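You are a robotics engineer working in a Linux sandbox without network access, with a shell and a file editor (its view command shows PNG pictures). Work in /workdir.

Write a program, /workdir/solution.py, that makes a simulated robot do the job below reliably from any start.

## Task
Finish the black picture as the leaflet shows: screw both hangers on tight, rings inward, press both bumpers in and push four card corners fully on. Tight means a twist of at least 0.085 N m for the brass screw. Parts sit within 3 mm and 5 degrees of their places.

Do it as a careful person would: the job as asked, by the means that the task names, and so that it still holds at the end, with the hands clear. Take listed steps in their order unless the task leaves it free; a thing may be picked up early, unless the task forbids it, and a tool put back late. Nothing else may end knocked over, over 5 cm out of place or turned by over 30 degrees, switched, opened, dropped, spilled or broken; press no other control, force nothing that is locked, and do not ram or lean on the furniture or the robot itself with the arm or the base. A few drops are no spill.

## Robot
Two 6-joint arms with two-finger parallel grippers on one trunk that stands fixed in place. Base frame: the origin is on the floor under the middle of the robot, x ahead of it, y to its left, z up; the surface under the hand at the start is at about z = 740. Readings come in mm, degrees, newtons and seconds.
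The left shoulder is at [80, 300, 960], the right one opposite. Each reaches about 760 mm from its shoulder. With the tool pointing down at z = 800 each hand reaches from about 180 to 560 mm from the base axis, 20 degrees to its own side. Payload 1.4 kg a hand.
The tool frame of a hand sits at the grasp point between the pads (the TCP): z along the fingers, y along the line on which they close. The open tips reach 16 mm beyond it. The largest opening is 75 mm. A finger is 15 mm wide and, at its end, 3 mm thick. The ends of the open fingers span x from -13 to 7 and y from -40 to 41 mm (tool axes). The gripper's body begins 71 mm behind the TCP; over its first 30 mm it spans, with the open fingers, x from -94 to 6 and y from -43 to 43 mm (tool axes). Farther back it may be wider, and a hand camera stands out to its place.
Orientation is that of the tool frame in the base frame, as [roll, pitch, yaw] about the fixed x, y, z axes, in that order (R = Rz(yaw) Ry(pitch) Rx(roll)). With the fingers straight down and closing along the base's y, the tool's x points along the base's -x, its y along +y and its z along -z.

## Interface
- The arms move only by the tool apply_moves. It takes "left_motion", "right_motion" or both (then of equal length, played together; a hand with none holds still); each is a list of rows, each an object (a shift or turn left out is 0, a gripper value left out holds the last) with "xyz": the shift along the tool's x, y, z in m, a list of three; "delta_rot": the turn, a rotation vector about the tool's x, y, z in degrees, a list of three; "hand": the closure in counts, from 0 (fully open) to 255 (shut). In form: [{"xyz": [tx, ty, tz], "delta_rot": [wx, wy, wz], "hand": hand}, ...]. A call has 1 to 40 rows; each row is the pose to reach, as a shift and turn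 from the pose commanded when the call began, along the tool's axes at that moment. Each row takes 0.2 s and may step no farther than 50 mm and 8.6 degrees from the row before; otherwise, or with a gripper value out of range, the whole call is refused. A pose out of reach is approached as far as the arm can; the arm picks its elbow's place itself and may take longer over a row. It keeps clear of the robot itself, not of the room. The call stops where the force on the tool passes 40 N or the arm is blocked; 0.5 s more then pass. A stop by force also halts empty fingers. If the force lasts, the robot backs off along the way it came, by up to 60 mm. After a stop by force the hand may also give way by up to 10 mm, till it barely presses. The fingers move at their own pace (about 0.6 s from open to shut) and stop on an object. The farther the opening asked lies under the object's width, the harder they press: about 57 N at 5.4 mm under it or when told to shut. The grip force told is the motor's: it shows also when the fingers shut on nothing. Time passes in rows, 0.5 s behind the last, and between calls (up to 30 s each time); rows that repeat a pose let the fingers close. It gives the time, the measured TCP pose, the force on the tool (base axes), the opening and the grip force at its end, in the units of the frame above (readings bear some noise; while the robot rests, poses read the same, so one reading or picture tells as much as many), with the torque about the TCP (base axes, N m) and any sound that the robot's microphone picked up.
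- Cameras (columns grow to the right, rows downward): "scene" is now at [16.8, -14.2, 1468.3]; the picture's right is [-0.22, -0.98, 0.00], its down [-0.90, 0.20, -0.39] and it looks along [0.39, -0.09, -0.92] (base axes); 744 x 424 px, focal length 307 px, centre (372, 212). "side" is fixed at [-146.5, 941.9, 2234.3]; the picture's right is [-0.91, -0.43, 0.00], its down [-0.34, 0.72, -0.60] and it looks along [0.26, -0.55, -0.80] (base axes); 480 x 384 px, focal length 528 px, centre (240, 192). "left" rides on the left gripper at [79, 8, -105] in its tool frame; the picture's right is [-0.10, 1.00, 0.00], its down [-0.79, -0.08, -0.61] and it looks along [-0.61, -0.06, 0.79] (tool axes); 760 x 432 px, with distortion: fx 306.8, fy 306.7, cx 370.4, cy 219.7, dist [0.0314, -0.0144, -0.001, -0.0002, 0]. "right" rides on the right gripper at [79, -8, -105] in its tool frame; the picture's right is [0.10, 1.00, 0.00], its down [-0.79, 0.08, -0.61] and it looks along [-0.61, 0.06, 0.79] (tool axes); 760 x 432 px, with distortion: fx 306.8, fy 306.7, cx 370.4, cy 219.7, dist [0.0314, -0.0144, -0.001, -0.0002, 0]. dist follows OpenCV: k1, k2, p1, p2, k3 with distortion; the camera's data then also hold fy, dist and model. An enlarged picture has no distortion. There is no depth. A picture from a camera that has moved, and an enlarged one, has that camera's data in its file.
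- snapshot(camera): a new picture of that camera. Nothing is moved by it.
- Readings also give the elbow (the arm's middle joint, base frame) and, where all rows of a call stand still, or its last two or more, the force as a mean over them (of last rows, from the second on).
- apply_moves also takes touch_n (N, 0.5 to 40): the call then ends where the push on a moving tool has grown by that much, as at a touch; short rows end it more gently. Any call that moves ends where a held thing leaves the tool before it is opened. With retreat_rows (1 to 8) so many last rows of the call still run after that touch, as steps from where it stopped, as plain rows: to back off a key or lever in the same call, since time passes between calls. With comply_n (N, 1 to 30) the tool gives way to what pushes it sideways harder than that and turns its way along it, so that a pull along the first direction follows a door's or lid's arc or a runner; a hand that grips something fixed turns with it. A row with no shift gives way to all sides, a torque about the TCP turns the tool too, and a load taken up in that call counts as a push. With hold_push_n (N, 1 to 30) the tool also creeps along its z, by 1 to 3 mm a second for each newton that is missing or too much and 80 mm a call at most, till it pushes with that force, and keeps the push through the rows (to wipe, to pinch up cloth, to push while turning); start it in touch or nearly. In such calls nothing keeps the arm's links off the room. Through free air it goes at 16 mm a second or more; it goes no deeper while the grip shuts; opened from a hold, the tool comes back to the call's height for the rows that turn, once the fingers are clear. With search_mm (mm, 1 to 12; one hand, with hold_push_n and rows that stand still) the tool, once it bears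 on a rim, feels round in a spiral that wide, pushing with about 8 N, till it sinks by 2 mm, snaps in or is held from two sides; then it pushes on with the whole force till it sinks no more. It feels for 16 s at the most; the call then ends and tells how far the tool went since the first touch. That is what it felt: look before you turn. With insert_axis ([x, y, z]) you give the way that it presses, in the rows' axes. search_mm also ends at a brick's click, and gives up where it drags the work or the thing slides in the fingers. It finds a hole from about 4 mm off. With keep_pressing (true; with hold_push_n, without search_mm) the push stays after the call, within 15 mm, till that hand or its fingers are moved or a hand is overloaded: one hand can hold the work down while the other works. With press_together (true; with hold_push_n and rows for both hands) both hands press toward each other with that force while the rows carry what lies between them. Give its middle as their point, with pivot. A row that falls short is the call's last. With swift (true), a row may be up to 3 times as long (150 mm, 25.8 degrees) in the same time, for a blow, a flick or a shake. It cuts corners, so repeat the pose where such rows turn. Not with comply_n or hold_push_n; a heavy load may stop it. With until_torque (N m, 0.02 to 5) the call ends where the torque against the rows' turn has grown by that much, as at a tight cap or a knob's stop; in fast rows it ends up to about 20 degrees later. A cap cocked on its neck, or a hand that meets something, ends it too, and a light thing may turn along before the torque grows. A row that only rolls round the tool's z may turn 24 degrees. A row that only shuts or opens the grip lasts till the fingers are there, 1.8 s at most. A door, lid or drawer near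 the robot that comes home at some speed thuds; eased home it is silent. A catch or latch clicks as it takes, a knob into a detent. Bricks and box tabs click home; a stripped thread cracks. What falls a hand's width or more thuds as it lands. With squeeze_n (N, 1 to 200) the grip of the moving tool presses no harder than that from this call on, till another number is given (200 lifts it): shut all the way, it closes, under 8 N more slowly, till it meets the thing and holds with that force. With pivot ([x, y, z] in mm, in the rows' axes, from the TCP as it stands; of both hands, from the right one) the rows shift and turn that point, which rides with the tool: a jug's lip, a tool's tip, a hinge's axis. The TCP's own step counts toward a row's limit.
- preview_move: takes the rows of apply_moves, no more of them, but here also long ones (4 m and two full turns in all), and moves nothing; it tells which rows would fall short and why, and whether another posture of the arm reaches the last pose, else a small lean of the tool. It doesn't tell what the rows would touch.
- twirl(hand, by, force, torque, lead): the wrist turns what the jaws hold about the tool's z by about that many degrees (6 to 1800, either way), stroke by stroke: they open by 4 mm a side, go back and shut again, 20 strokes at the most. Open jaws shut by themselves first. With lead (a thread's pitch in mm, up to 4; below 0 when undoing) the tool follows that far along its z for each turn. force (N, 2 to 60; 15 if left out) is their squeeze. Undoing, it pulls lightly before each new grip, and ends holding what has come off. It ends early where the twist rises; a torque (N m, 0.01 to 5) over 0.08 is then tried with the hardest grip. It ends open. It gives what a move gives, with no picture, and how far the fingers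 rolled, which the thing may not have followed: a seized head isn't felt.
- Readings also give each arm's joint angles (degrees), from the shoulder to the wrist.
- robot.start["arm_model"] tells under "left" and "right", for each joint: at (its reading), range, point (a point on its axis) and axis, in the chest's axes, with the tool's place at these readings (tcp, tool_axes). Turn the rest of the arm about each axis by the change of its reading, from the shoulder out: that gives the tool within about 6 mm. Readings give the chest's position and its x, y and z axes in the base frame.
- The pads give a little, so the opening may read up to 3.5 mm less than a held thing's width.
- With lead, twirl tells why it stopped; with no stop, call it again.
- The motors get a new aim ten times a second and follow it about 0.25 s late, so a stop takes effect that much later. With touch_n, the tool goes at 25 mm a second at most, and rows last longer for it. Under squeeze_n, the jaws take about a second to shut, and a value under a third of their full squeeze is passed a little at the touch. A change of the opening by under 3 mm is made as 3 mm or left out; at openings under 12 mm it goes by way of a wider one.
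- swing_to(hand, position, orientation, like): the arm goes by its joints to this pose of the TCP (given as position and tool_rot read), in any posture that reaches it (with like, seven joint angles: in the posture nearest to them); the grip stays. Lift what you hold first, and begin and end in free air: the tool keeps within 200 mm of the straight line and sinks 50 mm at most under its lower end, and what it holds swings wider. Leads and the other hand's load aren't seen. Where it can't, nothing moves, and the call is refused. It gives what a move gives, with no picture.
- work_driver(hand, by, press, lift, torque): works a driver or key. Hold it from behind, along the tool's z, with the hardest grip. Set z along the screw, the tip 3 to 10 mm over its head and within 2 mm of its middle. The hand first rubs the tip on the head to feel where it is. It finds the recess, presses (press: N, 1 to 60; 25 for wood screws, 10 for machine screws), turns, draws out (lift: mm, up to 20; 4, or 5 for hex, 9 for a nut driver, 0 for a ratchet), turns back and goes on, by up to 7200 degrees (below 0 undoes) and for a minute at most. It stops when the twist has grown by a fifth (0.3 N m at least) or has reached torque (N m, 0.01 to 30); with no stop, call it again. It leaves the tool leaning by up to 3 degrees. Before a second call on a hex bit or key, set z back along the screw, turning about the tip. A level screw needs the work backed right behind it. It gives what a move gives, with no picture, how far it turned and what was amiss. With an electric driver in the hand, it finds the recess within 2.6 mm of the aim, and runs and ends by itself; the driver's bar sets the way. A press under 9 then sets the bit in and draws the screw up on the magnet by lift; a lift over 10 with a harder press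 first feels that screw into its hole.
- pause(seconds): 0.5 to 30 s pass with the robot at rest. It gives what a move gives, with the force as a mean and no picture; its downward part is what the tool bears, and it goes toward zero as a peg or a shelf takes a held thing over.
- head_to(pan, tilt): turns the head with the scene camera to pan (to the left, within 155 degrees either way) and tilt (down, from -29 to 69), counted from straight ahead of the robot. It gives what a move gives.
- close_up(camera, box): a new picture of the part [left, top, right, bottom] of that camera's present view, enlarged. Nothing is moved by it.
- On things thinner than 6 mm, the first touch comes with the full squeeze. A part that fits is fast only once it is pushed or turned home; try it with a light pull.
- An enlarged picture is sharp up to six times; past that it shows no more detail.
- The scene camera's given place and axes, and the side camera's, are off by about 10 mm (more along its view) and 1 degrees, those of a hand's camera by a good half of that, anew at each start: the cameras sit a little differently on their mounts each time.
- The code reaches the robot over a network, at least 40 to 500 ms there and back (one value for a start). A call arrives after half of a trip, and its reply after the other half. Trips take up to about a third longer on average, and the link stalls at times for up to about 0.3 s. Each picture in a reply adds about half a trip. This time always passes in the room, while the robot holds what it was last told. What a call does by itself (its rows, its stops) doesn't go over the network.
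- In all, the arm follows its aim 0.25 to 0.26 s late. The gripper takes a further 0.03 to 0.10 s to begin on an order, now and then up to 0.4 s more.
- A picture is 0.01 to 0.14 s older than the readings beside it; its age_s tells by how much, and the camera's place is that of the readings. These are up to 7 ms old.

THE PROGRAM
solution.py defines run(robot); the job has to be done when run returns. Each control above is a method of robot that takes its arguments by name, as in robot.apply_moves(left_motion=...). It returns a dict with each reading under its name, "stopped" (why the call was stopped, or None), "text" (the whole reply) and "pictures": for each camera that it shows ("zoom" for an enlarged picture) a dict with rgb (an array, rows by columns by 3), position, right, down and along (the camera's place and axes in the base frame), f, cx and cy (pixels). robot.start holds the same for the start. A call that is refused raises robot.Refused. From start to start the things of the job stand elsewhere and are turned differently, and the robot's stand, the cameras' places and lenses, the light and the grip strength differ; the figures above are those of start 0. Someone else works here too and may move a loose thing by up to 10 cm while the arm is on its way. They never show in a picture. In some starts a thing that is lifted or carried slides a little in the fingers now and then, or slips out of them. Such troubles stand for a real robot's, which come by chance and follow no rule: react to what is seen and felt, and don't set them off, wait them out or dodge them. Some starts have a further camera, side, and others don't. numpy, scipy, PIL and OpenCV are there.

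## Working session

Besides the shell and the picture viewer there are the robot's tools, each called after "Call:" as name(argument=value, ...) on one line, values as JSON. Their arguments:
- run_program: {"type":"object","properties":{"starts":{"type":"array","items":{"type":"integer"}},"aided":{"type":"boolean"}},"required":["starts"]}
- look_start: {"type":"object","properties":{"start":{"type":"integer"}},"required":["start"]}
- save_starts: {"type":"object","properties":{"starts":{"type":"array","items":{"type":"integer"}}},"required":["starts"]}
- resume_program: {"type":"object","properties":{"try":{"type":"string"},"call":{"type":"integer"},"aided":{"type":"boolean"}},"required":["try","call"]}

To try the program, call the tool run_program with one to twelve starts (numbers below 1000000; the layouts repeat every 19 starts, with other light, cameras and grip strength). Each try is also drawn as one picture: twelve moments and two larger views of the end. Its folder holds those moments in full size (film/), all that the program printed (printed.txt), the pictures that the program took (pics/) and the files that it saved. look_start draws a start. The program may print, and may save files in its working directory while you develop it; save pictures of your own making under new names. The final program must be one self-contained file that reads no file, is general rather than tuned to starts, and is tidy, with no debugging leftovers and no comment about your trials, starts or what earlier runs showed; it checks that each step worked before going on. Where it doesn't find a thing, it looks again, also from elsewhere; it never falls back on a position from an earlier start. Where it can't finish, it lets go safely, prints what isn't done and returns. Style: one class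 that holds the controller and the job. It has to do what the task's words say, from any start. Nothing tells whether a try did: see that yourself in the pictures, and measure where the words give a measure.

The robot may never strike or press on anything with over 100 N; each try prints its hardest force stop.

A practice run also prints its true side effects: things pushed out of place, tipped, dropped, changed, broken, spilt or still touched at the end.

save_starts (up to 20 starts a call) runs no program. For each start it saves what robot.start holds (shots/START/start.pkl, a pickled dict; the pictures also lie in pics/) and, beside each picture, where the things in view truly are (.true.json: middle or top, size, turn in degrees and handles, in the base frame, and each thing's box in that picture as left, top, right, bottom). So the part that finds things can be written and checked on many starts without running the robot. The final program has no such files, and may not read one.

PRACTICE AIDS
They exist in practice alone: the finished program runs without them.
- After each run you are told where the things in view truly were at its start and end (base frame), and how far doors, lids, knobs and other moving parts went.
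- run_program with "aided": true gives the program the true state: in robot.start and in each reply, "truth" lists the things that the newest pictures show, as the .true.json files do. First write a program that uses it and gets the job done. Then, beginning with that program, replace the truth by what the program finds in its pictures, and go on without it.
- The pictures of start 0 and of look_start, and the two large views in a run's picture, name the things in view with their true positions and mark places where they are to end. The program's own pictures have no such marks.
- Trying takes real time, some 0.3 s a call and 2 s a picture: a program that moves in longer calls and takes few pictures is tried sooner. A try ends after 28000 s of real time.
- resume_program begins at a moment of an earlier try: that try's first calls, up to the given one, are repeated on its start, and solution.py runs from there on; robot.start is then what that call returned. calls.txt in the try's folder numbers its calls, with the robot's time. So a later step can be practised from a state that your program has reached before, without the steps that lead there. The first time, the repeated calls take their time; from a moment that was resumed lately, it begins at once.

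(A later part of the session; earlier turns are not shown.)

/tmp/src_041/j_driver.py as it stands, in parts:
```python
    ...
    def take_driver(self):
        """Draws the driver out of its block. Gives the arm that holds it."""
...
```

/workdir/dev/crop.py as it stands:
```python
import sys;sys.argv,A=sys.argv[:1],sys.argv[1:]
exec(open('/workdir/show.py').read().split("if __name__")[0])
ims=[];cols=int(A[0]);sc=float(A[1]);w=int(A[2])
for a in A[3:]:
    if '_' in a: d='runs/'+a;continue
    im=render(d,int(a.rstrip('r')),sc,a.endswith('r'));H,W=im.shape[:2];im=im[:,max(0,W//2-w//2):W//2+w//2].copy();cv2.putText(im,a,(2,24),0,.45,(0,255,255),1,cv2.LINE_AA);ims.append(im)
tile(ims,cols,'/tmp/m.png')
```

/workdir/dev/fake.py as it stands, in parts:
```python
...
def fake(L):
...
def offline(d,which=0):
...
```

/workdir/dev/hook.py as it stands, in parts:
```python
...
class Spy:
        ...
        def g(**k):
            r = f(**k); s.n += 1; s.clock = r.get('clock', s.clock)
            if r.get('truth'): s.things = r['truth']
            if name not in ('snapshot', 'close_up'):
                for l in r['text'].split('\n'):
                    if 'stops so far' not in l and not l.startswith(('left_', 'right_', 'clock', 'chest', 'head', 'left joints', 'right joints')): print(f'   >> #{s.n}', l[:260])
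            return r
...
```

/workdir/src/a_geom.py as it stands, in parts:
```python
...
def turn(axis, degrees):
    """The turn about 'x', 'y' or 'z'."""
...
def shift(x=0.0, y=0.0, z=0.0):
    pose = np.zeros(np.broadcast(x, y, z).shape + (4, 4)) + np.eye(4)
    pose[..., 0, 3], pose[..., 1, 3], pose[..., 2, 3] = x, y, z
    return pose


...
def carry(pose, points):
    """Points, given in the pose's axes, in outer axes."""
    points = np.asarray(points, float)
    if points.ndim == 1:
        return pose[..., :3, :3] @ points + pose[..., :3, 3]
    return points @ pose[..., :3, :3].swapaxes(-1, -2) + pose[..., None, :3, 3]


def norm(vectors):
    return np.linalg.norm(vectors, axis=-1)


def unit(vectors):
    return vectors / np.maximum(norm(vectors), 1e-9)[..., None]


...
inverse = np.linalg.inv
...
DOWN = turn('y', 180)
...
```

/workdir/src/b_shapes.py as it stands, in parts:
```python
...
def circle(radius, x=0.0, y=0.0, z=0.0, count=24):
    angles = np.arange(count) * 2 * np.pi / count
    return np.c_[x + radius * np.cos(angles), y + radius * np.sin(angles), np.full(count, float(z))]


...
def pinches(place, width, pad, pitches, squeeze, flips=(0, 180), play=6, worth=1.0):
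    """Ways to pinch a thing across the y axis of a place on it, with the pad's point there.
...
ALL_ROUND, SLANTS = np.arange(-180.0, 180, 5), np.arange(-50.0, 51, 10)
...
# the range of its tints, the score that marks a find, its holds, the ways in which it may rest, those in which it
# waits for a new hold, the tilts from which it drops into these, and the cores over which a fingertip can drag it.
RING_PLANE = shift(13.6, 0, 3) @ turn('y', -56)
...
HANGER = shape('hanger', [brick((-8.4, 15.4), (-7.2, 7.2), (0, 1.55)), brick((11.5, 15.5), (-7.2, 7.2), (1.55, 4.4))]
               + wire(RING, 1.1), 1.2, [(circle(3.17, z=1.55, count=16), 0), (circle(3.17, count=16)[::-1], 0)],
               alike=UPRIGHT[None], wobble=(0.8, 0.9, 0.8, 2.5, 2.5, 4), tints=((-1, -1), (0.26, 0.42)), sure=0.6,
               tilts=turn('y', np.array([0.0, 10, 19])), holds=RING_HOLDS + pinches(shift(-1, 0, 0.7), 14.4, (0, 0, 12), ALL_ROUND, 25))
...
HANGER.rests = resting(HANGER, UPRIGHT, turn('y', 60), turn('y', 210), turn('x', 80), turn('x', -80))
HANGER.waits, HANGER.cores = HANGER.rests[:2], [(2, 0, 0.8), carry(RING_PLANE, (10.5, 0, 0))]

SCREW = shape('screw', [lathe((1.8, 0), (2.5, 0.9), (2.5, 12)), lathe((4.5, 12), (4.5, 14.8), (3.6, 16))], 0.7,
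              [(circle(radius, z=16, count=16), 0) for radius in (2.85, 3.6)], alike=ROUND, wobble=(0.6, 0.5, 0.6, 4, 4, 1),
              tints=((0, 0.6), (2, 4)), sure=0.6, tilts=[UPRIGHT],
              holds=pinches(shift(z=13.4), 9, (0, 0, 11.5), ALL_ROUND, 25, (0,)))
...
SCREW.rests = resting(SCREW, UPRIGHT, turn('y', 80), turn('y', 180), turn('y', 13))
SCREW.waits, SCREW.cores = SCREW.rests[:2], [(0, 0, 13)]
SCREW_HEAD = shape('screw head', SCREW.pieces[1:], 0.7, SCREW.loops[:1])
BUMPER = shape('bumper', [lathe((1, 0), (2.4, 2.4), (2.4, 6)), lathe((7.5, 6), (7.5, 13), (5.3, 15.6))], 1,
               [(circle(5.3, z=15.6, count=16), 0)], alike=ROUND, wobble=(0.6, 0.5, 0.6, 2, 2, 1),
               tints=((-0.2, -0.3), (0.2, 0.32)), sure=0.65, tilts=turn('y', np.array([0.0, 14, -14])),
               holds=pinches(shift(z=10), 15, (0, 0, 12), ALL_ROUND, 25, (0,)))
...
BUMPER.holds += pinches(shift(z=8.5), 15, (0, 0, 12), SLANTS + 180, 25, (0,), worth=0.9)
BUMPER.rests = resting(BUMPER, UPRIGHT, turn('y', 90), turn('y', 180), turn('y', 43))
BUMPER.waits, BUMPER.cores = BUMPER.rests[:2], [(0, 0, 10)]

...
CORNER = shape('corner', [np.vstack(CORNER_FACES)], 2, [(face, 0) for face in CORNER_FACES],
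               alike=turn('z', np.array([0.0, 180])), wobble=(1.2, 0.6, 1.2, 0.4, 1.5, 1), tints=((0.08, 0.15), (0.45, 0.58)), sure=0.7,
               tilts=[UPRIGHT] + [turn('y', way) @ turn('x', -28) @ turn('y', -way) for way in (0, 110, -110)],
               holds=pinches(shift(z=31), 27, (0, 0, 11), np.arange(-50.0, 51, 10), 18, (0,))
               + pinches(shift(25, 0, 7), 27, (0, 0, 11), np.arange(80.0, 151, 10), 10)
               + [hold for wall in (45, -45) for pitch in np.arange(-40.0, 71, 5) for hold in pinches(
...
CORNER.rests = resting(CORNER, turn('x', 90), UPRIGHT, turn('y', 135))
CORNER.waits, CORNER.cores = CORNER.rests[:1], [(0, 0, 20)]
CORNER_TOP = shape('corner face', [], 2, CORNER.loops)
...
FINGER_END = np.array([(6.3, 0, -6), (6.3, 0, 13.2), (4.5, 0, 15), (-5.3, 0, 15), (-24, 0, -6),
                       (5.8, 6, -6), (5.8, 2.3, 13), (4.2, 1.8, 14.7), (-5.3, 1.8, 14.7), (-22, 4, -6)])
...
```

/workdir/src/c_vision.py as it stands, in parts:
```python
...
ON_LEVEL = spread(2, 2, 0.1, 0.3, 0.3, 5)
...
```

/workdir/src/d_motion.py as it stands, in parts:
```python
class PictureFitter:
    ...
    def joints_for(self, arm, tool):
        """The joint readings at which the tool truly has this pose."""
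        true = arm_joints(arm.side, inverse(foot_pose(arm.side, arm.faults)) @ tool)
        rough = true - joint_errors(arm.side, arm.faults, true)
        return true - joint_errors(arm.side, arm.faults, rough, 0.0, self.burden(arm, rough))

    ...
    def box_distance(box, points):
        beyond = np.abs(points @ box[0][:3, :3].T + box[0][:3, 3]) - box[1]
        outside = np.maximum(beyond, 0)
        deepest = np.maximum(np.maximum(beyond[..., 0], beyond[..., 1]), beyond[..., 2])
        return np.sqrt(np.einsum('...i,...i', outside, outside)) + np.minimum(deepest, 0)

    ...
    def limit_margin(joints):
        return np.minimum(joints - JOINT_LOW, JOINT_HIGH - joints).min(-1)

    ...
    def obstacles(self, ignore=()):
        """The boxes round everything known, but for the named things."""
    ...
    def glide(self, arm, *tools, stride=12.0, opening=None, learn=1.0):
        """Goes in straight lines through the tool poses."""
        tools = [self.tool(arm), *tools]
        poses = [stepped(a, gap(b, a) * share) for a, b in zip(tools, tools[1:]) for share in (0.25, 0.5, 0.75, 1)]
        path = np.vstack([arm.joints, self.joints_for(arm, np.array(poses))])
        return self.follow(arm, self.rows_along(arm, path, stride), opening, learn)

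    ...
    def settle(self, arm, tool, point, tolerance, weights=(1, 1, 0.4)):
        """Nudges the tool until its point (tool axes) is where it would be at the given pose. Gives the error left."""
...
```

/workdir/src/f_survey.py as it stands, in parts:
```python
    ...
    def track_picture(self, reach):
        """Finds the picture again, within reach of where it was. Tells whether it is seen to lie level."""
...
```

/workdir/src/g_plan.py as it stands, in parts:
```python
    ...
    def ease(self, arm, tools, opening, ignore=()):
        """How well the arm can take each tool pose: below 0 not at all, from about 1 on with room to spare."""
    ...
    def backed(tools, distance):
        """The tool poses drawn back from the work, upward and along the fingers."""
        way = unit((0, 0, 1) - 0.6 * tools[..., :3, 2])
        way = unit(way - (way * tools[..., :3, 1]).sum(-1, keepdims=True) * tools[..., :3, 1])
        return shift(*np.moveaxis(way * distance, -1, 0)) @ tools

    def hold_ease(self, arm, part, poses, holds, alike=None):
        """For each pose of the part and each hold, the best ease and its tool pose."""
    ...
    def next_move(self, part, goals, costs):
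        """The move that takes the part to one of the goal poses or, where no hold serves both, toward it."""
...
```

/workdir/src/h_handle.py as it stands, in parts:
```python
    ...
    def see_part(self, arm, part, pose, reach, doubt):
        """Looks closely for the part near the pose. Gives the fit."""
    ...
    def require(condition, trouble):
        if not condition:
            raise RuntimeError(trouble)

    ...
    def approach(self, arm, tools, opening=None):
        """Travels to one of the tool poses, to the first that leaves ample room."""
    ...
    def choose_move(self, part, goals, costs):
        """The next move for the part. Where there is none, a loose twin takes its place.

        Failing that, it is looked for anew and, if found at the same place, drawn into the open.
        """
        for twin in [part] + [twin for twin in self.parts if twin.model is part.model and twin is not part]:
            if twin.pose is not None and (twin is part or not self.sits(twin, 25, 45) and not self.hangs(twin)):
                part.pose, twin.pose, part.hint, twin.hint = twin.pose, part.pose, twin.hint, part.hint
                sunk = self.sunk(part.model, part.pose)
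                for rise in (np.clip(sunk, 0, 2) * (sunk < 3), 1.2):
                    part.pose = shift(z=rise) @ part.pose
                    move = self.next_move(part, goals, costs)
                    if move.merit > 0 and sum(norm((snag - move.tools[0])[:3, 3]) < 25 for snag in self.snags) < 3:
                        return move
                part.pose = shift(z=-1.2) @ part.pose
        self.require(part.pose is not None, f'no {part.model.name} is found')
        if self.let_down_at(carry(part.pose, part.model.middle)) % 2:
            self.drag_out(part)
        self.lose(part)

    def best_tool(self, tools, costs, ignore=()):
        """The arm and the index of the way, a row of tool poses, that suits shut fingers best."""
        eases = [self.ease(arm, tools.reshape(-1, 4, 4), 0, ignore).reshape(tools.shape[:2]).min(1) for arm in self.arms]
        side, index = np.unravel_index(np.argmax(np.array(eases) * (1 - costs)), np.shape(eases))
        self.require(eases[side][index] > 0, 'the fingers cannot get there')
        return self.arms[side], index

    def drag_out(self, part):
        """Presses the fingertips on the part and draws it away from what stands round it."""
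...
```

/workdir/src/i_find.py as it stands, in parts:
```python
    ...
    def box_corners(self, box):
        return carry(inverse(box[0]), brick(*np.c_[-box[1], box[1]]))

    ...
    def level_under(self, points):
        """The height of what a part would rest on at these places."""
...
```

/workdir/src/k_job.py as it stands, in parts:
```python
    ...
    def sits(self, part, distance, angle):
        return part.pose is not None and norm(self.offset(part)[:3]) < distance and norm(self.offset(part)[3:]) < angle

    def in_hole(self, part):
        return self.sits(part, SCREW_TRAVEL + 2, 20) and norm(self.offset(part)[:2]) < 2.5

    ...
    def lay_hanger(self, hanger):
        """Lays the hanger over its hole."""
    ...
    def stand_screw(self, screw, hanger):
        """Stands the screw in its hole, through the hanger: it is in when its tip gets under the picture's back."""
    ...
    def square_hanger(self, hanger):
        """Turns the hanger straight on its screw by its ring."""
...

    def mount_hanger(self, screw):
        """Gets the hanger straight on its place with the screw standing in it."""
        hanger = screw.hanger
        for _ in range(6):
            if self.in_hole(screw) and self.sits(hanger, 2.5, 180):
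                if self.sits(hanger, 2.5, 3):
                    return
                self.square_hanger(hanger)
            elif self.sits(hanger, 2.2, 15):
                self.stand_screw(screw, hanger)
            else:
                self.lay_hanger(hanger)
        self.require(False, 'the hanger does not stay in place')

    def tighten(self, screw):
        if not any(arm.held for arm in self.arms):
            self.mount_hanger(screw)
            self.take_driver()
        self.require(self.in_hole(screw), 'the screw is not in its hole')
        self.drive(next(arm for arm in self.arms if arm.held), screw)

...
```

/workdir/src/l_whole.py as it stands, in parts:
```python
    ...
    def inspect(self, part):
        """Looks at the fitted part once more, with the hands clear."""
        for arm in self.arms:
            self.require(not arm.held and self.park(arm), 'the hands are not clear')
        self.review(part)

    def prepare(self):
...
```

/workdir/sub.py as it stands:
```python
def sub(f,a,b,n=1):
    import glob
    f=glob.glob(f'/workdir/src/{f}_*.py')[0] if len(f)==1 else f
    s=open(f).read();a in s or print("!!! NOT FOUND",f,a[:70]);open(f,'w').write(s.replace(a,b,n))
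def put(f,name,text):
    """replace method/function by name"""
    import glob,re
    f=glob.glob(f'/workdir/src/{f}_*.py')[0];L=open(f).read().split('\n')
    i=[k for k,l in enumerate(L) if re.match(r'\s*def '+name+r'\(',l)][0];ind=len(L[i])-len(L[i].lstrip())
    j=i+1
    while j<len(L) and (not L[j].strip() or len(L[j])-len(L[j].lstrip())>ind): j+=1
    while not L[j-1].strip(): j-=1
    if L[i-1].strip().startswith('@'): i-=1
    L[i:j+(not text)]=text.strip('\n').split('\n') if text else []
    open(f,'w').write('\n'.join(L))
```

```bash
cd /workdir; ./lg 049_start94 88 140 | grep -E "STEP|move|first|:" | cut -c1-120; ./lg 049_start94 310 358 all | cut -c1-150
```

```text
102:STEP mount_hanger right screw # 137 252.2
103:move right hanger right 2 -20.0 0.08 relay # 137 252.2
first right hanger [-0.5 4.8 12.1 -45.9 -36 12.5] 0.66 v 79
105:move right hanger right 2 0.0 0.2 relay # 139 261.0
112:move right hanger right 21.6 0.0 1.23 # 158 296.8
first right hanger [-10.1 8.3 14.4 -56.5 23.9 -25.4] 0.67 v 85
114:move right hanger right 14.4 -50.0 1.17 relay # 160 302.1
121:move right hanger right 21.6 0.0 1.23 # 176 329.8
first right hanger [2.3 4.9 14.8 -53.7 31.4 -0.1] 0.67 v 91
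123:move right hanger left 14.4 -35.0 1.16 relay # 178 332.3
130:move right hanger right 21.6 0.0 1.23 # 196 369.9
first right hanger [5.7 -0.1 14.6 -23.6 57.1 2.8] 0.63 v 97
right screw: the hanger does not come to lie as needed
137:STEP mount_hanger right screw # 202 385.7
138:move right hanger right 14.4 -50.0 1.09 relay # 202 385.7
press left bumper right 0.0 0.0 # 428 760.0
picture [0.9 1 0.2 0.3 0 0] 0.83 0.48 v 182
see left bumper [-0.3 0.1 -0.3 0.7 -0.1 -0.2] 0.76 1.0 v 183
OFFSET left bumper [-0.3 0 1.7 0.7 -0.1 0] TRUE [0.4 1.1 1.2] yaw -147.0 tilt 0
>> #434 heard: snap
315:STEP fit_bumper right bumper # 436 773.5
right bumper: the bumper is not where it was
track [0 0 0 0 0 0] 0.94 0.81 tilt 0.04 v 184
SEAT lower left corner [0.6 0.6 0.1 1] False v 185 TRUE [32.4 174.1 -59] yaw 180.0 tilt 90
examine [216.4 -319.4 747.5] [('bumper', np.float64(-0.0), np.float64(0.81)), ('bumper', np.float64(-0.0), np.float64(0.81)), ('bumper', np.float64(-1
322:STEP fit_bumper right bumper # 442 786.2
drag right bumper right [-23 13.3 0] 40.0 # 442 786.2
see right bumper [2.4 2.2 0 0 0 0.9] 0.6 1.0 v 188
right bumper: the bumper is not where it was
track [0 0 0 0 0 0] 0.94 0.81 tilt 0.04 v 189
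examine [194.9 -309.1 747.5] [('bumper', np.float64(-1.0), np.float64(0.79))] v 191
330:STEP fit_bumper right bumper # 453 818.3
drag right bumper right [0 26.6 0] 25.0 # 453 818.3
see right bumper [1.2 1.5 0 0.1 0 -1.8] 0.8 1.0 v 192
right bumper: the bumper is not where it was
track [0 0 0 0 0 0] 0.94 0.81 tilt 0.04 v 193
examine [203.4 -295.1 747.9] [] v 195
spot bumper [202.3 -320.3 755.6] -1.0 0.78 v 206
339:STEP fit_bumper right bumper # 478 866.3
drag right bumper right [0 -26.6 0] 25.0 # 478 866.3
see right bumper [2.3 0.2 0 0 -0.1 -1.3] 0.82 1.0 v 207
right bumper: the bumper is not where it was
track [0 0 0 0 0 0] 0.94 0.81 tilt 0.04 v 208
examine [202.3 -346.9 747.8] [] v 210
spot bumper [201.7 -322.2 755.7] -1.0 0.87 v 221
spot bumper [201.7 -322.2 755.5] -1.0 0.87 v 221
349:STEP fit_bumper right bumper # 502 911.0
right bumper: the bumper is not where it was
track [0 0 0 0 0 0] 0.94 0.81 tilt 0.04 v 222
examine [201.7 -322.2 747.9] [('bumper', np.float64(-1.0), np.float64(0.95)), ('bumper', np.float64(-1.0), np.float64(0.95)), ('bumper', np.float64(-1
355:STEP fit_bumper right bumper # 507 925.6
right bumper: the bumper is not where it was
```

```bash
cd /workdir; sed -n 80,85p runs/049_start90/out.txt | cut -c1-140; cat > /tmp/t.py <<'E'
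exec(open('dev/fake.py').read())
job,get=offline('049_start94',436);b=job.parts[5]
for a in job.arms: a.joints=a.rest
print([(p.name,p.pose[:3,3].round()) for p in job.parts[:6] if p.pose is not None],job.box_corners(job.boxes['parts board']).min(0))
for name,pose in (('side',offline('049_start94',0)[0].parts[5].pose),('side',offline('049_start94',0)[0].parts[4].pose),('down',shift(201.7,-322.2,740)@BUMPER.rests[2]),('down',shift(195,-309,740)@BUMPER.rests[2]),('up',shift(201.7,-322.2,740)@BUMPER.rests[0])):
    b.pose=pose;print(name,carry(pose,BUMPER.middle),pose[:3,2])
    for arm in job.arms:
        e,T=job.hold_ease(arm,b,[pose],BUMPER.holds);k=e[0].argmax();print('  ',arm.name,e.max().round(2),k,BUMPER.holds[k].pitch)
        # any tool orientation
        be,le,sp=(g.ravel() for g in np.meshgrid(np.arange(0.,360,15),np.arange(0.,75,7),np.arange(0.,360,15)))
        tools=shift(*carry(pose,BUMPER.middle))@turn('z',be)@turn('y',le)@turn('z',sp)@DOWN@shift(z=-12)
        J=job.joints_for(arm,tools);ok=job.limit_margin(J)>2;E=job.ease(arm,tools,23,(b.name,))
        lev=np.abs(tools[:,2,1])<0.15
        print('     reach',ok.sum(),'free',(E>0).sum(),'level',(E[lev]>0).sum(),[(be[i],le[i],round(float(E[i]),2),round(float(np.degrees(np.arcsin(tools[i,2,1]))))) for i in np.argsort(-E)[:3]], 'least roll',np.degrees(np.arcsin(np.abs(tools[E>0.1,2,1]).min(initial=1))).round())
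E
python3 /tmp/t.py | sed 's/np.float64//g'; sed -n 1,60p src/b_shapes.py; python3 dev/crop.py 4 0.5 760 049_start94 187 188 191 192 207 221 049_start90 $(sed -n 84p runs/049_start90/out.txt | grep -o "v [0-9]*" | cut -c3-)
```

```text
   picture [-0.53  0.82  1.22  0.15  0.19  0.04] 0.75 0.34 v 61
   see left screw [-0.03  0.01  0.01  0.7  -0.35 -0.04] 0.73 1.0 v 62
   OFFSET left screw [-0.04  0.01  0.01  0.7  -0.35 -0.  ]      TRUE [0. 0. 0.] yaw -68.0 tilt 0
   picture [-0.54  0.84  1.18  0.14  0.18  0.03] 0.76 0.34 v 63
   see left hanger [ 0.2  -0.44 -0.    0.08  0.01  3.11] 0.53 0.78 v 64
   OFFSET left hanger [ 0.17 -0.42  0.    0.23  0.01  2.84]      TRUE [ 1.   0.  -0.3] yaw -85.0 tilt 0
[('left hanger', array([398.,   4., 824.])), ('right hanger', array([ 394., -166.,  824.])), ('left screw', array([398.,   5., 814.])), ('right screw', array([ 395., -165.,  814.])), ('left bumper', array([252., -48., 818.]))] [ 226.3  -504.59  739.41]
side [ 216.45 -319.36  747.48] [-1. -0.  0.]
   right -0.08 92 220.0
     reach 3905 free 0 level 0 [((120.0), (21.0), -0.15, 10), ((165.0), (21.0), -0.15, -10), ((195.0), (21.0), -0.16, 0)] least roll 90.0
   left -0.18 92 220.0
     reach 762 free 0 level 0 [((120.0), (28.0), -0.16, -7), ((90.0), (63.0), -0.16, 51), ((75.0), (56.0), -0.17, -36)] least roll 90.0
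side [ 228.49 -377.4   758.49] [-0.   -0.01  1.  ]
   right 1.22 42 30.0
     reach 3911 free 137 level 88 [((30.0), (28.0), 1.12, 0), ((315.0), (28.0), 1.12, 0), ((45.0), (28.0), 1.12, 0)] least roll 0.0
   left -0.06 72 -50.0
     reach 404 free 0 level 0 [((90.0), (63.0), -0.16, 51), ((135.0), (63.0), -0.18, 26), ((90.0), (63.0), -0.18, -51)] least roll 90.0
down [ 201.7 -322.2  747.8] [ 0.  0. -1.]
   right -0.07 83 130.0
     reach 3872 free 0 level 0 [((0.0), (28.0), -0.11, 0), ((150.0), (56.0), -0.15, -36), ((345.0), (35.0), -0.15, -30)] least roll 90.0
   left -0.06 61 125.0
     reach 768 free 0 level 0 [((165.0), (63.0), -0.16, -13), ((150.0), (35.0), -0.16, 0), ((60.0), (49.0), -0.18, 49)] least roll 90.0
down [ 195.  -309.   747.8] [ 0.  0. -1.]
   right -0.12 83 130.0
     reach 3819 free 0 level 0 [((330.0), (28.0), -0.09, 0), ((345.0), (28.0), -0.09, 0), ((0.0), (28.0), -0.09, 0)] least roll 90.0
   left -0.16 66 150.0
     reach 885 free 0 level 0 [((90.0), (56.0), -0.15, 46), ((60.0), (49.0), -0.15, 49), ((165.0), (35.0), -0.18, -24)] least roll 90.0
up [ 201.7 -322.2  747.8] [0. 0. 1.]
   right 0.26 80 30.0
     reach 3872 free 0 level 0 [((0.0), (28.0), -0.11, 0), ((150.0), (56.0), -0.15, -36), ((345.0), (35.0), -0.15, -30)] least roll 90.0
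   left -0.06 25 -55.0
     reach 768 free 0 level 0 [((165.0), (63.0), -0.16, -13), ((150.0), (35.0), -0.16, 0), ((60.0), (49.0), -0.18, 49)] least roll 90.0
# ---------------------------------------------------------------- the things

def brick(x, y, z):
    return np.array(list(itertools.product(x, y, z)), float)


def circle(radius, x=0.0, y=0.0, z=0.0, count=24):
    angles = np.arange(count) * 2 * np.pi / count
    return np.c_[x + radius * np.cos(angles), y + radius * np.sin(angles), np.full(count, float(z))]


def rectangle(half_length, half_width, x=0.0):
    """A loop of short stretches, so that it may run past a camera."""
    corners = np.c_[np.multiply((half_length, half_width), QUADRANTS) + (x, 0), np.zeros(4)]
    sides = [np.linspace(a, b, int(norm(b - a) / 15), endpoint=False) for a, b in zip(corners, np.roll(corners, -1, 0))]
    return np.roll(np.vstack(sides), 1, 0)


def lathe(*profile):
    return np.vstack([circle(radius, z=z) for radius, z in profile])


def wire(points, radius):
    """One round rod for each stretch between the points."""
    rods = []
        across = np.linalg.svd((b - a)[None])[2][1:]
        rim = circle(radius, count=10)[:, :2] @ across
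        rods.append(np.vstack([a + rim, b + rim]))
    return rods


def shape(name, pieces, pitch, loops=(), **more):
    """A thing made of convex pieces, with flat loops drawn on it.

    The pitch is the spacing of the points at which its outline is tested.
    """
    points = np.vstack(list(pieces) + [loop for loop, _ in loops])
    middle = (points.min(0) + points.max(0)) / 2
    few = points[np.unique((points @ brick(*[(-1, 0.01, 1.02)] * 3).T).argmax(0))]
    return Record(name=name, pieces=pieces, loops=loops, pitch=pitch, points=points, few=few,
                  middle=middle, radius=norm(points - middle).max(), **more)


def pinches(place, width, pad, pitches, squeeze, flips=(0, 180), play=6, worth=1.0):
    """Ways to pinch a thing across the y axis of a place on it, with the pad's point there.

    The grips are the thing's poses in tool axes. Holds of less worth are for tight spots.
    """
    return [Record(grip=inverse(place @ DOWN @ turn('y', pitch) @ turn('z', flip) @ shift(*np.negative(pad))),
                   width=width, opening=width + 2 * play, squeeze=squeeze, pitch=pitch, worth=worth)
            for pitch in pitches for flip in flips]


def resting(model, *turns):
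    """The poses in which the thing, so turned, stands on the origin."""
    turns = np.array(turns)
    x, y, _ = carry(turns, model.middle).T
    return shift(-x, -y, -carry(turns, model.points)[..., 2].min(1)) @ turns
```

View /tmp/m.png

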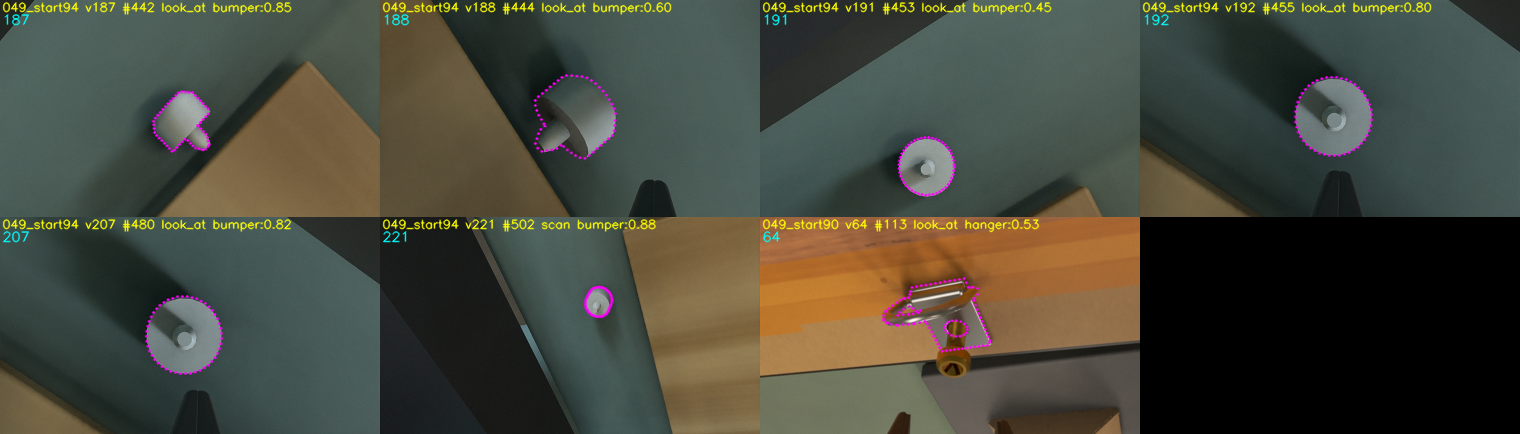

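```bash
cd /workdir; cat > /tmp/e.py <<'E'
exec(open('/workdir/sub.py').read())
sub('b',"BUMPER.rests =","""BUMPER.holds += [hold for aside in (-4.2, 3.2) for hold in pinches(
    shift(z=9), 15, (aside, 0, 12.8), ALL_ROUND[::2], 25, (0,), 3.5, 0.5)]
BUMPER.rests =""")
E
python3 /tmp/e.py; python3 /tmp/t.py | grep -v reach | sed 's/np.float64//g' | tail -n 15
cat > dev/cover.py <<'E'
exec(open('dev/fake.py').read())
rng=np.random.default_rng(int(sys.argv[1]));N=int(sys.argv[2]);R={}
runs=['049_start94','045_start89','049_start92','043_start62','049_start90','045_start85']
for n in range(N):
    run=runs[n%len(runs)];job,_=offline(run,0)
    for a in job.arms: a.joints=a.rest
    for k,ranks in ((0,(0,1)),(2,(0,1,2)),(4,(0,1,2))):
        p=job.parts[k];keep=p.pose
        for r in ranks:
            while 1:
                q=carry(job.boards[0],(rng.uniform(-175,140),rng.uniform(-140,160),0));q[2]=760
                lv=job.level_under(q+circle(p.model.radius*0.9));pose=shift(*q[:2],lv[0])@turn('z',rng.uniform(0,360))@p.model.rests[r]
                if np.ptp(lv)<1 and lv[0]<760 and q[0]>195 and all(norm((o.pose[:3,3]-q)[:2])>30 for o in job.parts if o is not p and o.pose is not None): break
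            p.pose=pose;p.relays=0;t=time.time()
            m=job.next_move(p,job.picture@np.array([shift(z=2*(k==4))@p.seat]),(0,))
            R.setdefault((p.model.name,r),[]).append(m.merit)
            if m.merit<=0: print(run[-2:],p.model.name,r,q.round(),'board',carry(inverse(job.boards[0]),q)[:2].round(),'block',job.box_distance(job.boxes['block'],q).round(),flush=True)
        p.pose=keep
for k,v in R.items(): print(k,np.mean(np.array(v)>0).round(2),np.median(v).round(2))
E
(OMP_NUM_THREADS=1 timeout 500 python3 dev/cover.py 0 12 > /tmp/c0 &) ; OMP_NUM_THREADS=1 timeout 500 python3 dev/cover.py 1 12; sleep 20; cat /tmp/c0
```

```text
side [ 216.45 -319.36  747.48] [-1. -0.  0.]
   right -0.05 133 -150.0
   left -0.03 115 30.0
side [ 228.49 -377.4   758.49] [-0.   -0.01  1.  ]
   right 1.22 42 30.0
   left -0.06 72 -50.0
down [ 201.7 -322.2  747.8] [ 0.  0. -1.]
   right 0.05 97 -150.0
   left -0.06 61 125.0
down [ 195.  -309.   747.8] [ 0.  0. -1.]
   right 0.06 97 -150.0
   left -0.08 135 -130.0
up [ 201.7 -322.2  747.8] [0. 0. 1.]
   right 0.26 80 30.0
   left -0.06 25 -55.0
94 screw 1 [ 427. -349.  760.] board [70. 44.] block 22.0
94 screw 2 [ 202. -342.  760.] board [-155.   52.] block 208.0
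89 screw 0 [ 543. -552.  760.] board [139. -67.] block 18.0
89 screw 2 [ 450. -588.  760.] board [  45. -101.] block 19.0
92 screw 2 [ 385. -165.  760.] board [-20. 151.] block 147.0
92 bumper 1 [ 546. -377.  760.] board [140. -61.] block 19.0
62 screw 2 [ 381. -489.  760.] board [-164.  -84.] block 216.0
90 screw 1 [ 581. -300.  760.] board [117.  47.] block 25.0
90 screw 2 [ 544. -250.  760.] board [79. 96.] block 74.0
85 screw 2 [ 318. -512.  760.] board [-160. -119.] block 214.0
94 screw 2 [ 386. -450.  760.] board [ 29. -56.] block 22.0
89 screw 2 [ 450. -338.  760.] board [ 50. 149.] block 128.0
92 screw 2 [ 348. -358.  760.] board [-58. -42.] block 109.0
62 screw 1 [ 667. -277.  760.] board [120. 131.] block 109.0
62 screw 2 [ 402. -273.  760.] board [-145.  132.] block 226.0
90 screw 2 [ 360. -472.  760.] board [-100. -129.] block 158.0
85 screw 2 [ 479. -357.  760.] board [-4. 41.] block 58.0
85 bumper 1 [ 440. -453.  760.] board [-39. -56.] block 90.0
('hanger', 0) 1.0 0.9
('hanger', 1) 1.0 0.97
('screw', 0) 0.92 1.1
('screw', 1) 0.75 0.71
('screw', 2) 0.0 -1.0
('bumper', 0) 1.0 1.17
('bumper', 1) 0.83 0.92
('bumper', 2) 1.0 0.49
94 screw 1 [ 399. -417.  760.] board [ 42. -23.] block 9.0
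94 screw 2 [ 335. -267.  760.] board [-22. 127.] block 128.0
94 bumper 1 [ 257. -271.  760.] board [-100.  123.] block 181.0
89 screw 2 [ 357. -408.  760.] board [-44.  80.] block 112.0
92 screw 1 [ 251. -205.  760.] board [-154.  112.] block 224.0
92 screw 2 [ 321. -281.  760.] board [-84.  36.] block 135.0
62 screw 2 [ 426. -429.  760.] board [-119.  -24.] block 170.0
90 screw 2 [ 391. -244.  760.] board [-73.  99.] block 147.0
85 screw 2 [ 328. -459.  760.] board [-152.  -66.] block 203.0
85 bumper 1 [ 567. -365.  760.] board [84. 36.] block 14.0
94 screw 2 [ 213. -533.  760.] board [-145. -139.] block 203.0
89 screw 2 [ 289. -439.  760.] board [-113.   51.] block 166.0
92 screw 2 [ 437. -381.  760.] board [ 30. -65.] block 20.0
62 screw 1 [ 583. -376.  760.] board [37. 30.] block 17.0
62 screw 2 [ 408. -522.  760.] board [-137. -117.] block 191.0
90 screw 2 [ 377. -201.  760.] board [-89. 141.] block 184.0
85 screw 2 [ 317. -333.  760.] board [-166.   60.] block 221.0
('hanger', 0) 1.0 1.02
('hanger', 1) 1.0 1.12
('screw', 0) 1.0 1.14
('screw', 1) 0.75 0.64
('screw', 2) 0.0 -1.0
('bumper', 0) 1.0 1.18
('bumper', 1) 0.83 0.84
('bumper', 2) 1.0 0.53
```

```bash
cd /workdir; cat > /tmp/t.py <<'E'
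exec(open('dev/fake.py').read())
job,get=offline('049_start94',436);b=job.parts[5]
for a in job.arms: a.joints=a.rest
side=offline('049_start94',0)[0].parts[5].pose
for name,pose in (('side',side),('down',shift(201.7,-322.2,740)@BUMPER.rests[2]),('down',shift(195,-309,740)@BUMPER.rests[2])):
  b.pose=pose
  for arm in job.arms:
    out=[]
    for z in (7.5,9.5,11.5):
      for aside in (-4.2,0,3.2):
        for skew in (0,15,-15):
          ro,pi=(g.ravel() for g in np.meshgrid(np.arange(0.,360,10),np.arange(-180.,180,5)))
          T=pose@turn('z',ro)@shift(z=z)@turn('x',skew)@DOWN@turn('y',pi)@shift(-aside,0,-12.8)
          ok=T[:,2,2]<-0.2;T=T[ok];E=job.ease(arm,T,22,(b.name,));i=E.argmax()
          out.append((round(float(E[i]),2),round(float(job.ease(arm,job.backed(T[i:i+1],25),22,(b.name,))[0]),2),z,aside,skew,float(pi[ok][i]),T[i,:3,2].round(2).tolist(),T[i,:3,1].round(2).tolist()))
    print(name,arm.name);[print('  ',o) for o in sorted(out,reverse=True)[:4]+sorted([o for o in out if o[4]==0],reverse=True)[:2]]
E
python3 /tmp/t.py
```

```text
side right
   (-0.1, 1.22, 9.5, -4.2, 0, 115.0, [-0.42, -0.0, -0.91], [-0.0, 1.0, -0.0])
   (-0.1, 1.2, 11.5, -4.2, 0, 115.0, [-0.42, -0.0, -0.91], [-0.0, 1.0, -0.0])
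   (-0.15, -0.08, 7.5, 3.2, -15, -135.0, [-0.68, 0.42, -0.6], [0.26, -0.62, -0.74])
   (-0.15, -0.38, 9.5, 3.2, -15, 10.0, [0.95, -0.08, -0.3], [0.26, 0.74, 0.62])
   (-0.1, 1.22, 9.5, -4.2, 0, 115.0, [-0.42, -0.0, -0.91], [-0.0, 1.0, -0.0])
   (-0.1, 1.2, 11.5, -4.2, 0, 115.0, [-0.42, -0.0, -0.91], [-0.0, 1.0, -0.0])
side left
   (-0.15, -0.13, 7.5, -4.2, 15, 95.0, [-0.08, -0.36, -0.93], [-0.26, 0.91, -0.33])
   (-0.15, -0.25, 9.5, 3.2, 15, -115.0, [-0.41, -0.36, -0.84], [-0.26, -0.84, 0.48])
   (-0.15, -0.27, 7.5, 0, 15, -115.0, [-0.41, -0.5, -0.76], [-0.26, -0.74, 0.62])
   (-0.15, -0.34, 9.5, 0, 15, -120.0, [-0.48, -0.69, -0.54], [-0.26, -0.48, 0.84])
   (-0.15, -1.02, 7.5, -4.2, 0, 85.0, [0.09, -0.34, -0.94], [-0.0, 0.94, -0.34])
   (-0.15, -5.27, 7.5, 0, 0, -55.0, [0.57, -0.28, -0.77], [0.0, -0.94, 0.34])
down right
   (0.25, 0.36, 7.5, -4.2, 0, -150.0, [-0.47, 0.17, -0.87], [0.34, 0.94, 0.0])
   (0.05, 1.15, 9.5, -4.2, 0, -150.0, [-0.49, 0.09, -0.87], [0.17, 0.98, 0.0])
   (-0.03, 0.47, 7.5, -4.2, 15, -150.0, [-0.32, -0.44, -0.84], [-0.48, 0.84, -0.26])
   (-0.07, 0.65, 7.5, -4.2, -15, -160.0, [-0.38, -0.17, -0.91], [-0.84, 0.48, 0.26])
   (0.25, 0.36, 7.5, -4.2, 0, -150.0, [-0.47, 0.17, -0.87], [0.34, 0.94, 0.0])
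   (0.05, 1.15, 9.5, -4.2, 0, -150.0, [-0.49, 0.09, -0.87], [0.17, 0.98, 0.0])
down left
   (-0.04, -0.23, 7.5, -4.2, 15, -150.0, [-0.32, -0.44, -0.84], [-0.48, 0.84, -0.26])
   (-0.15, -2.0, 9.5, -4.2, 15, -155.0, [-0.17, -0.45, -0.88], [-0.62, 0.74, -0.26])
   (-0.15, -2.01, 11.5, -4.2, 15, -155.0, [-0.17, -0.45, -0.88], [-0.62, 0.74, -0.26])
   (-0.15, -4.33, 7.5, 3.2, 15, 155.0, [0.01, -0.48, -0.88], [0.84, 0.48, -0.26])
   (-0.16, -3.98, 11.5, -4.2, 0, -150.0, [0.43, -0.25, -0.87], [-0.5, -0.87, -0.0])
   (-0.16, -4.18, 9.5, -4.2, 0, -150.0, [0.43, -0.25, -0.87], [-0.5, -0.87, -0.0])
down right
   (0.27, 0.73, 7.5, -4.2, 0, -150.0, [-0.43, 0.25, -0.87], [0.5, 0.87, 0.0])
   (0.13, 0.67, 7.5, -4.2, -15, -155.0, [-0.45, -0.17, -0.88], [-0.74, 0.62, 0.26])
   (0.07, 0.73, 9.5, -4.2, 0, -150.0, [-0.43, 0.25, -0.87], [0.5, 0.87, 0.0])
   (0.05, 0.33, 7.5, 0, 0, -150.0, [-0.38, 0.32, -0.87], [0.64, 0.77, 0.0])
   (0.27, 0.73, 7.5, -4.2, 0, -150.0, [-0.43, 0.25, -0.87], [0.5, 0.87, 0.0])
   (0.07, 0.73, 9.5, -4.2, 0, -150.0, [-0.43, 0.25, -0.87], [0.5, 0.87, 0.0])
down left
   (0.21, 0.18, 7.5, -4.2, 15, -140.0, [-0.46, -0.49, -0.74], [-0.48, 0.84, -0.26])
   (-0.11, -0.16, 7.5, -4.2, 0, -145.0, [-0.44, -0.37, -0.82], [-0.64, 0.77, -0.0])
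   (-0.15, -2.67, 11.5, 3.2, 15, 170.0, [0.25, -0.18, -0.95], [-0.33, 0.91, -0.26])
   (-0.15, -2.84, 7.5, 3.2, 15, 170.0, [0.22, -0.22, -0.95], [-0.17, 0.95, -0.26])
   (-0.11, -0.16, 7.5, -4.2, 0, -145.0, [-0.44, -0.37, -0.82], [-0.64, 0.77, -0.0])
   (-0.16, -0.73, 7.5, 3.2, 0, -130.0, [-0.59, -0.49, -0.64], [-0.64, 0.77, -0.0])
```

```bash
cd /workdir; cat > /tmp/e.py <<'E'
exec(open('/workdir/sub.py').read())
sub('b',"""BUMPER.holds += [hold for aside in (-4.2, 3.2) for hold in pinches(
    shift(z=9), 15, (aside, 0, 12.8), ALL_ROUND[::2], 25, (0,), 3.5, 0.5)]
""","""for pad, worth in (((-4.2, 0, 12.8), 0.5), ((3.2, 0, 12.8), 0.5), ((-4.4, 0, 14.1), 0.25)):
    BUMPER.holds += [hold for pitch in ALL_ROUND[np.sign(ALL_ROUND % 90) > 0] for hold in pinches(
        shift(z=9.8 + 2.3 * np.cos(np.radians(pitch))), 15, pad, [pitch], 25, (0,), 3.5, worth)]
""")
put('h','drag_out','''    def push_out(self, part):
        """Pushes the part with the shut fingertips to where it can be taken."""
        model, tip, points = part.model, np.array([0, 0, 15.0]), carry(part.pose, part.model.points)
        foot = np.r_[carry(part.pose, model.middle)[:2], points[:, 2].min()]
        steps = np.vstack([circle(reach, count=12) for reach in (25, 50, 80)]) @ self.boards[0][:3, :3].T * (1, 1, 0)
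        lines = foot + (0, 0, 4) + np.linspace(0 * steps, steps, 9)
        room = np.min([self.box_distance(box, lines) for box in self.obstacles((part.name,))
                       if self.box_corners(box)[:, 2].max() > foot[2] + 3], 0)
        ahead = carry(inverse(self.picture), lines)[..., 0]
        gain = np.max([self.hold_ease(arm, part, shift(*steps.T) @ part.pose, model.holds[::5])[0].max(1) for arm in self.arms], 0)
        gain = np.clip(gain, 0.1, 0.5) * np.clip(room[-1], 8, 45) / (norm(steps) + 60) * (1 - 0.3 * self.random.random(len(steps)))
        gain *= (room > np.minimum(room[0], 0.7 * model.radius) - 1).all(0) & (ahead[-1] > np.minimum(-165, ahead[0] - 4))
        gain *= self.level_under(lines[-1]) > foot[2] - 20
        way, bearing, lean, spin, lift = (grid.ravel() for grid in np.meshgrid(
            np.argsort(-gain)[:6], np.arange(0.0, 360, 30), (8.0, 20, 28, 40, 55), np.arange(0.0, 360, 30),
            (2.5, min(0.45 * np.ptp(points[:, 2]), 6.5))))
        stances, course = turn('z', bearing) @ turn('y', lean) @ turn('z', spin) @ DOWN @ shift(*-tip), unit(steps[way])
        edgewise, _, slant = np.einsum('ni,nij->jn', course, stances[:, :3, :3])
        behind = ((foot - points) @ course.T).max(0) + 5 + 4 * np.abs(edgewise) + 12 * np.maximum(-slant, 0)
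        lowest = carry(stances, np.vstack([FINGER_END, FINGER_END * (1, -1, 1)]))[..., 2].min(1)
        tools = shift(*(foot - behind[:, None] * course).T) @ shift(z=lift - lowest) @ stances
        ways = np.stack([shift(z=10) @ tools @ shift(z=-25), tools, shift(*(steps[way] + 4 * course).T) @ tools], 1)
        worth = gain[way] * (1 - lean / 150) * (1 - 0.6 * np.abs(edgewise)) * (1 - lift / 20)
        arm, index = self.best_tool(ways, 1 - worth, (part.name,))
        print('shove', part.name, arm.name, steps[way[index]], lean[index], lift[index], edgewise[index].round(2), '#', self.robot.n, self.robot.clock)  # DEV
        self.approach(arm, ways[index, :1], 0)
        fit = self.see_part(arm, part, part.pose, 6, ON_LEVEL)
        above, start, end = shift(*(fit.pose - part.pose)[:2, 3] * (fit.score > 0.4)) @ ways[index]
        self.glide(arm, above, start, stride=8)
        self.settle(arm, start, tip, 1.2, (1, 1, 1))
        self.glide(arm, end, stride=3, learn=0)
        self.glide(arm, shift(*-4 * course[index]) @ end, shift(*-4 * course[index]) @ shift(z=10) @ end @ shift(z=-25))
        part.pose = shift(*steps[way[index]]) @ part.pose
''')
sub('h',"self.drag_out(part)","self.push_out(part)")
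sub('h',"drawn into the open","pushed into the open")
sub('b',"HANGER.waits, HANGER.cores = HANGER.rests[:2], [(2, 0, 0.8), carry(RING_PLANE, (10.5, 0, 0))]","HANGER.waits = HANGER.rests[:2]")
sub('b',"SCREW.waits, SCREW.cores = SCREW.rests[:2], [(0, 0, 13)]","SCREW.waits = SCREW.rests[:2]")
sub('b',"BUMPER.waits, BUMPER.cores = BUMPER.rests[:2], [(0, 0, 10)]","BUMPER.waits = BUMPER.rests[:2]")
sub('b',"CORNER.waits, CORNER.cores = CORNER.rests[:1], [(0, 0, 20)]","CORNER.waits = CORNER.rests[:1]")
sub('b',"waits for a new hold, the tilts from which it drops into these, and the cores over which a fingertip can drag it.","waits for a new hold, and the tilts from which it drops into these.")
put('k','mount_hanger','''    def mount_hanger(self, screw):
        """Gets the hanger straight on its place, as two cameras see it, with the screw standing in it."""
        hanger, angle = screw.hanger, 2.4
        for _ in range(7):
            if self.in_hole(screw) and self.sits(hanger, 2.5, 180):
                if self.sits(hanger, 2.5, angle):
                    pose = hanger.pose
                    self.inspect(hanger)
                    hanger.pose = hanger.pose if self.sits(hanger, 2.5, 10) else pose
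                if self.sits(hanger, 2.5, angle):
                    return
                self.square_hanger(hanger)
                angle += 0.7
            elif self.sits(hanger, 2.2, 15):
                self.stand_screw(screw, hanger)
            else:
                self.lay_hanger(hanger)
        self.require(False, 'the hanger does not stay in place')
''')
sub('k',"""            self.mount_hanger(screw)
            self.take_driver()""","""            if not (self.in_hole(screw) and self.sits(screw.hanger, 2.5, 3.5)):
                self.mount_hanger(screw)
            self.take_driver()""")
sub('l',"""'the hands are not clear')
""","""'the hands are not clear')
        self.track_picture(5)
""")
E
python3 /tmp/e.py; ./lg 049_start91 308 352 all | cut -c1-120 | grep -v "track\|review\|first\|see upper"; ./lg 049_start90 330 348 all | cut -c1-150;  ./lg 049_start94 396 412 all | cut -c1-150
cat > solution.py <<'E'
import numpy as np
from scipy.spatial.transform import Rotation
def run(robot):
    S={}
    def t(r,tag):
        if 'right_tool_rot' in r: S['R']=Rotation.from_euler('xyz',r['right_tool_rot'],degrees=True).as_matrix()
        S['h']=[x for x in r.get('truth',[]) if 'strap' in x['name'] and x['centre'][2]>800][0]
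        if tag: print(tag,S['h']['centre'][2],S['h']['tilt'],end='; ')
    t(robot.pause(seconds=0.5),'')
    def up(h,tag=''):
        d=(S['R'].T@[0,0,h/1000]).tolist();return t(robot.apply_moves(right_motion=[{'xyz':d}]*3),tag)
    def jaws(h,s,tag=''):
        return t(robot.apply_moves(right_motion=[{'hand':h},{},{}],squeeze_n=s),tag)
    piv=(np.array([0.5,0,10])+S['R'].T@[0,2.95,-10.05]).tolist()
    def tilt(a):
        return t(robot.apply_moves(right_motion=[{'delta_rot':(S['R'].T@[a*k,0,0]).tolist()} for k in (0.2,0.4,0.6,0.8,1,1)],pivot=piv),'')
    up(-3.5)
    for a in (17,22,27,32,38):
        tilt(a);up(-4.5,'held');jaws(140,200,'open');print()
        if S['h']['tilt']>45: break
        up(4.5);tilt(-a);jaws(255,25)
E
```

```text
pinch 0.47 4 w 25.7 [1.2 0 -0.3 0.1 0.1 0]
held [-1.3 0 1 0 0.9 -0.1] 0.8 0.8 0.78 25.7 v 169
held [-0.5 0 1.1 0 -0.1 0.1] 0.83 0.83 0.78 25.7 v 170
312:move upper left corner left 52 55.0 0.44 # 441 669.9
pinch 0.82 2 w 51.9 [2.3 0 -1.5 -0.1 0 0]
held [-0.1 -0.1 0.2 0.1 0.2 0] 0.92 0.92 0.89 51.5 v 174
upper left corner: there is no free way
SEAT upper left corner [0.6 0.6 0.1 1] False v 177 TRUE [-161.1 -1.8 24] yaw 167.0 tilt 0
SEAT lower left corner [0.6 0.6 0.1 1] False v 178 TRUE [40.5 -1.8 24] yaw 167.0 tilt 0
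examine [433 -44.7 830.8] [('corner', np.float64(-0.03), np.float64(0.85)), ('corner', np.float64(-0.02), np.float64(0.8
326:STEP fit_corner upper left corner # 464 705.4
327:move upper left corner left 52 55.0 0.37 # 464 705.4
pinch 0.45 1 w 51.1 [1.6 0.1 -0.9 -0.1 0.2 0.3]
held [-0.8 0 0.8 0 0.2 0.4] 0.89 0.89 0.86 51.1 v 184
upper left corner: there is no free way
SEAT upper left corner [0.6 0.6 0.1 1] False v 187 TRUE [-162.1 -1.8 24] yaw 167.0 tilt 0
SEAT lower left corner [0.6 0.6 0.1 1] False v 188 TRUE [39.5 -1.8 24] yaw 167.0 tilt 0
examine [431.6 -45 830.8] [('corner', np.float64(-0.04), np.float64(0.86)), ('corner', np.float64(-0.04), np.float64(0.8
341:STEP fit_corner upper left corner # 487 747.4
342:move upper left corner left 52 55.0 0.36 # 487 747.4
pinch 0.75 1 w 51.1 [-0.2 0 0.3 0.1 -0.1 0.1]
held [-0.5 0 2.1 0 -0.1 0.4] 0.9 0.9 0.87 51.1 v 194
upper left corner: there is no free way
see upper right corner [-0.1 -0.7 0 0.2 1 -0.3] 0.9 1.0 v 189
see upper right corner [-0.1 0.2 1.1 0.5 1.1 -0.2] 0.95 0.95 v 190
pinch 0.78 3 w 51.4 [-2 0 -0.7 0.7 -0.4 0.1]
held [1.9 0.1 0.4 -0.1 1 -0.3] 0.86 0.86 0.82 51.4 v 191
held [0.2 0 -0.3 -0.1 0.4 0] 0.92 0.92 0.82 51.4 v 192
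picture [2.7 0 -0.3 0 0 0.2] 0.84 0.08 v 193
tilt 11 depth 23 err [7.3 -2.7 4.7 -0.8 -1.5 -0.1] F [-1.5 -0.7 0.6] w 51.2 # 500
TRUE [21.2 -30.2 6] yaw 179.0 tilt 175
held [0.2 0 -0.3 -0.2 0.3 0] 0.93 0.93 0.83 51.2 v 194
upper right corner: the corner does not go on
track [1.4 0.2 0 0 0 0.1] 0.81 0.66 tilt 0.43 v 195
review right hanger [-0.1 -0.4 0 -0.1 0 0.1] 0.7 0.78 v 196
SEAT upper right corner [0.6 0.6 0.1 1] False v 197 TRUE [0.2 150.8 0] yaw -90.0 tilt 180
examine [360.6 -90.6 831.1] [('corner', np.float64(-0.03), np.float64(0.92)), ('corner', np.float64(-0.03), np.float64(0.92)), ('corner', np.float64(-
346:STEP fit_corner upper right corner # 515 836.7
347:move upper right corner right 52 15.0 1.03 # 515 836.7
first upper right corner [-0.5 0.5 -1.7 -0.1 0.6 0.2] 0.88 v 200
see upper right corner [0.8 0.2 -0.3 0.5 0.9 0.2] 0.81 1.0 v 251
see upper right corner [0 0.3 0.2 0.5 0.7 0.2] 0.81 0.98 v 252
pinch 0.7 2 w 51.3 [-0.2 0 -1.5 -0.1 -0.5 0.1]
held [-0.4 -0.3 0.2 0.2 -0.2 0.1] 0.89 0.89 0.77 51.3 v 253
held [-0.1 0 0.2 0.1 -0.2 -0.1] 0.79 0.79 0.77 51.3 v 254
picture [1.4 -1.1 0.3 -0.1 -0.1 0] 0.81 0.12 v 255
tilt 11 depth 23 err [7.9 -2.7 2.4 -0.8 -2 -0.2] F [1.6 -0.1 0.4] w 51.3 # 602
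TRUE [32.9 -18.9 3] yaw 89.0 tilt 4
held [-0.1 -0.1 0.1 0.1 0.2 0.1] 0.74 0.74 0.76 51.1 v 256
upper right corner: the corner does not go on
track [0.1 0.1 0 0 0 0.1] 0.9 0.73 tilt 0.05 v 257
SEAT upper right corner [0.6 0.6 0.1 1] False v 258 TRUE [0.9 151.5 0] yaw 179.0 tilt 0
examine [312.1 -7 831.3] [('corner', np.float64(-0.03), np.float64(0.9)), ('corner', np.float64(-0.03), np.float64(0.88)), ('corner', np.float64(-0.03
411:STEP fit_corner upper right corner # 616 1128.5
412:move upper right corner right 52 -10.0 1.12 # 616 1128.5
```

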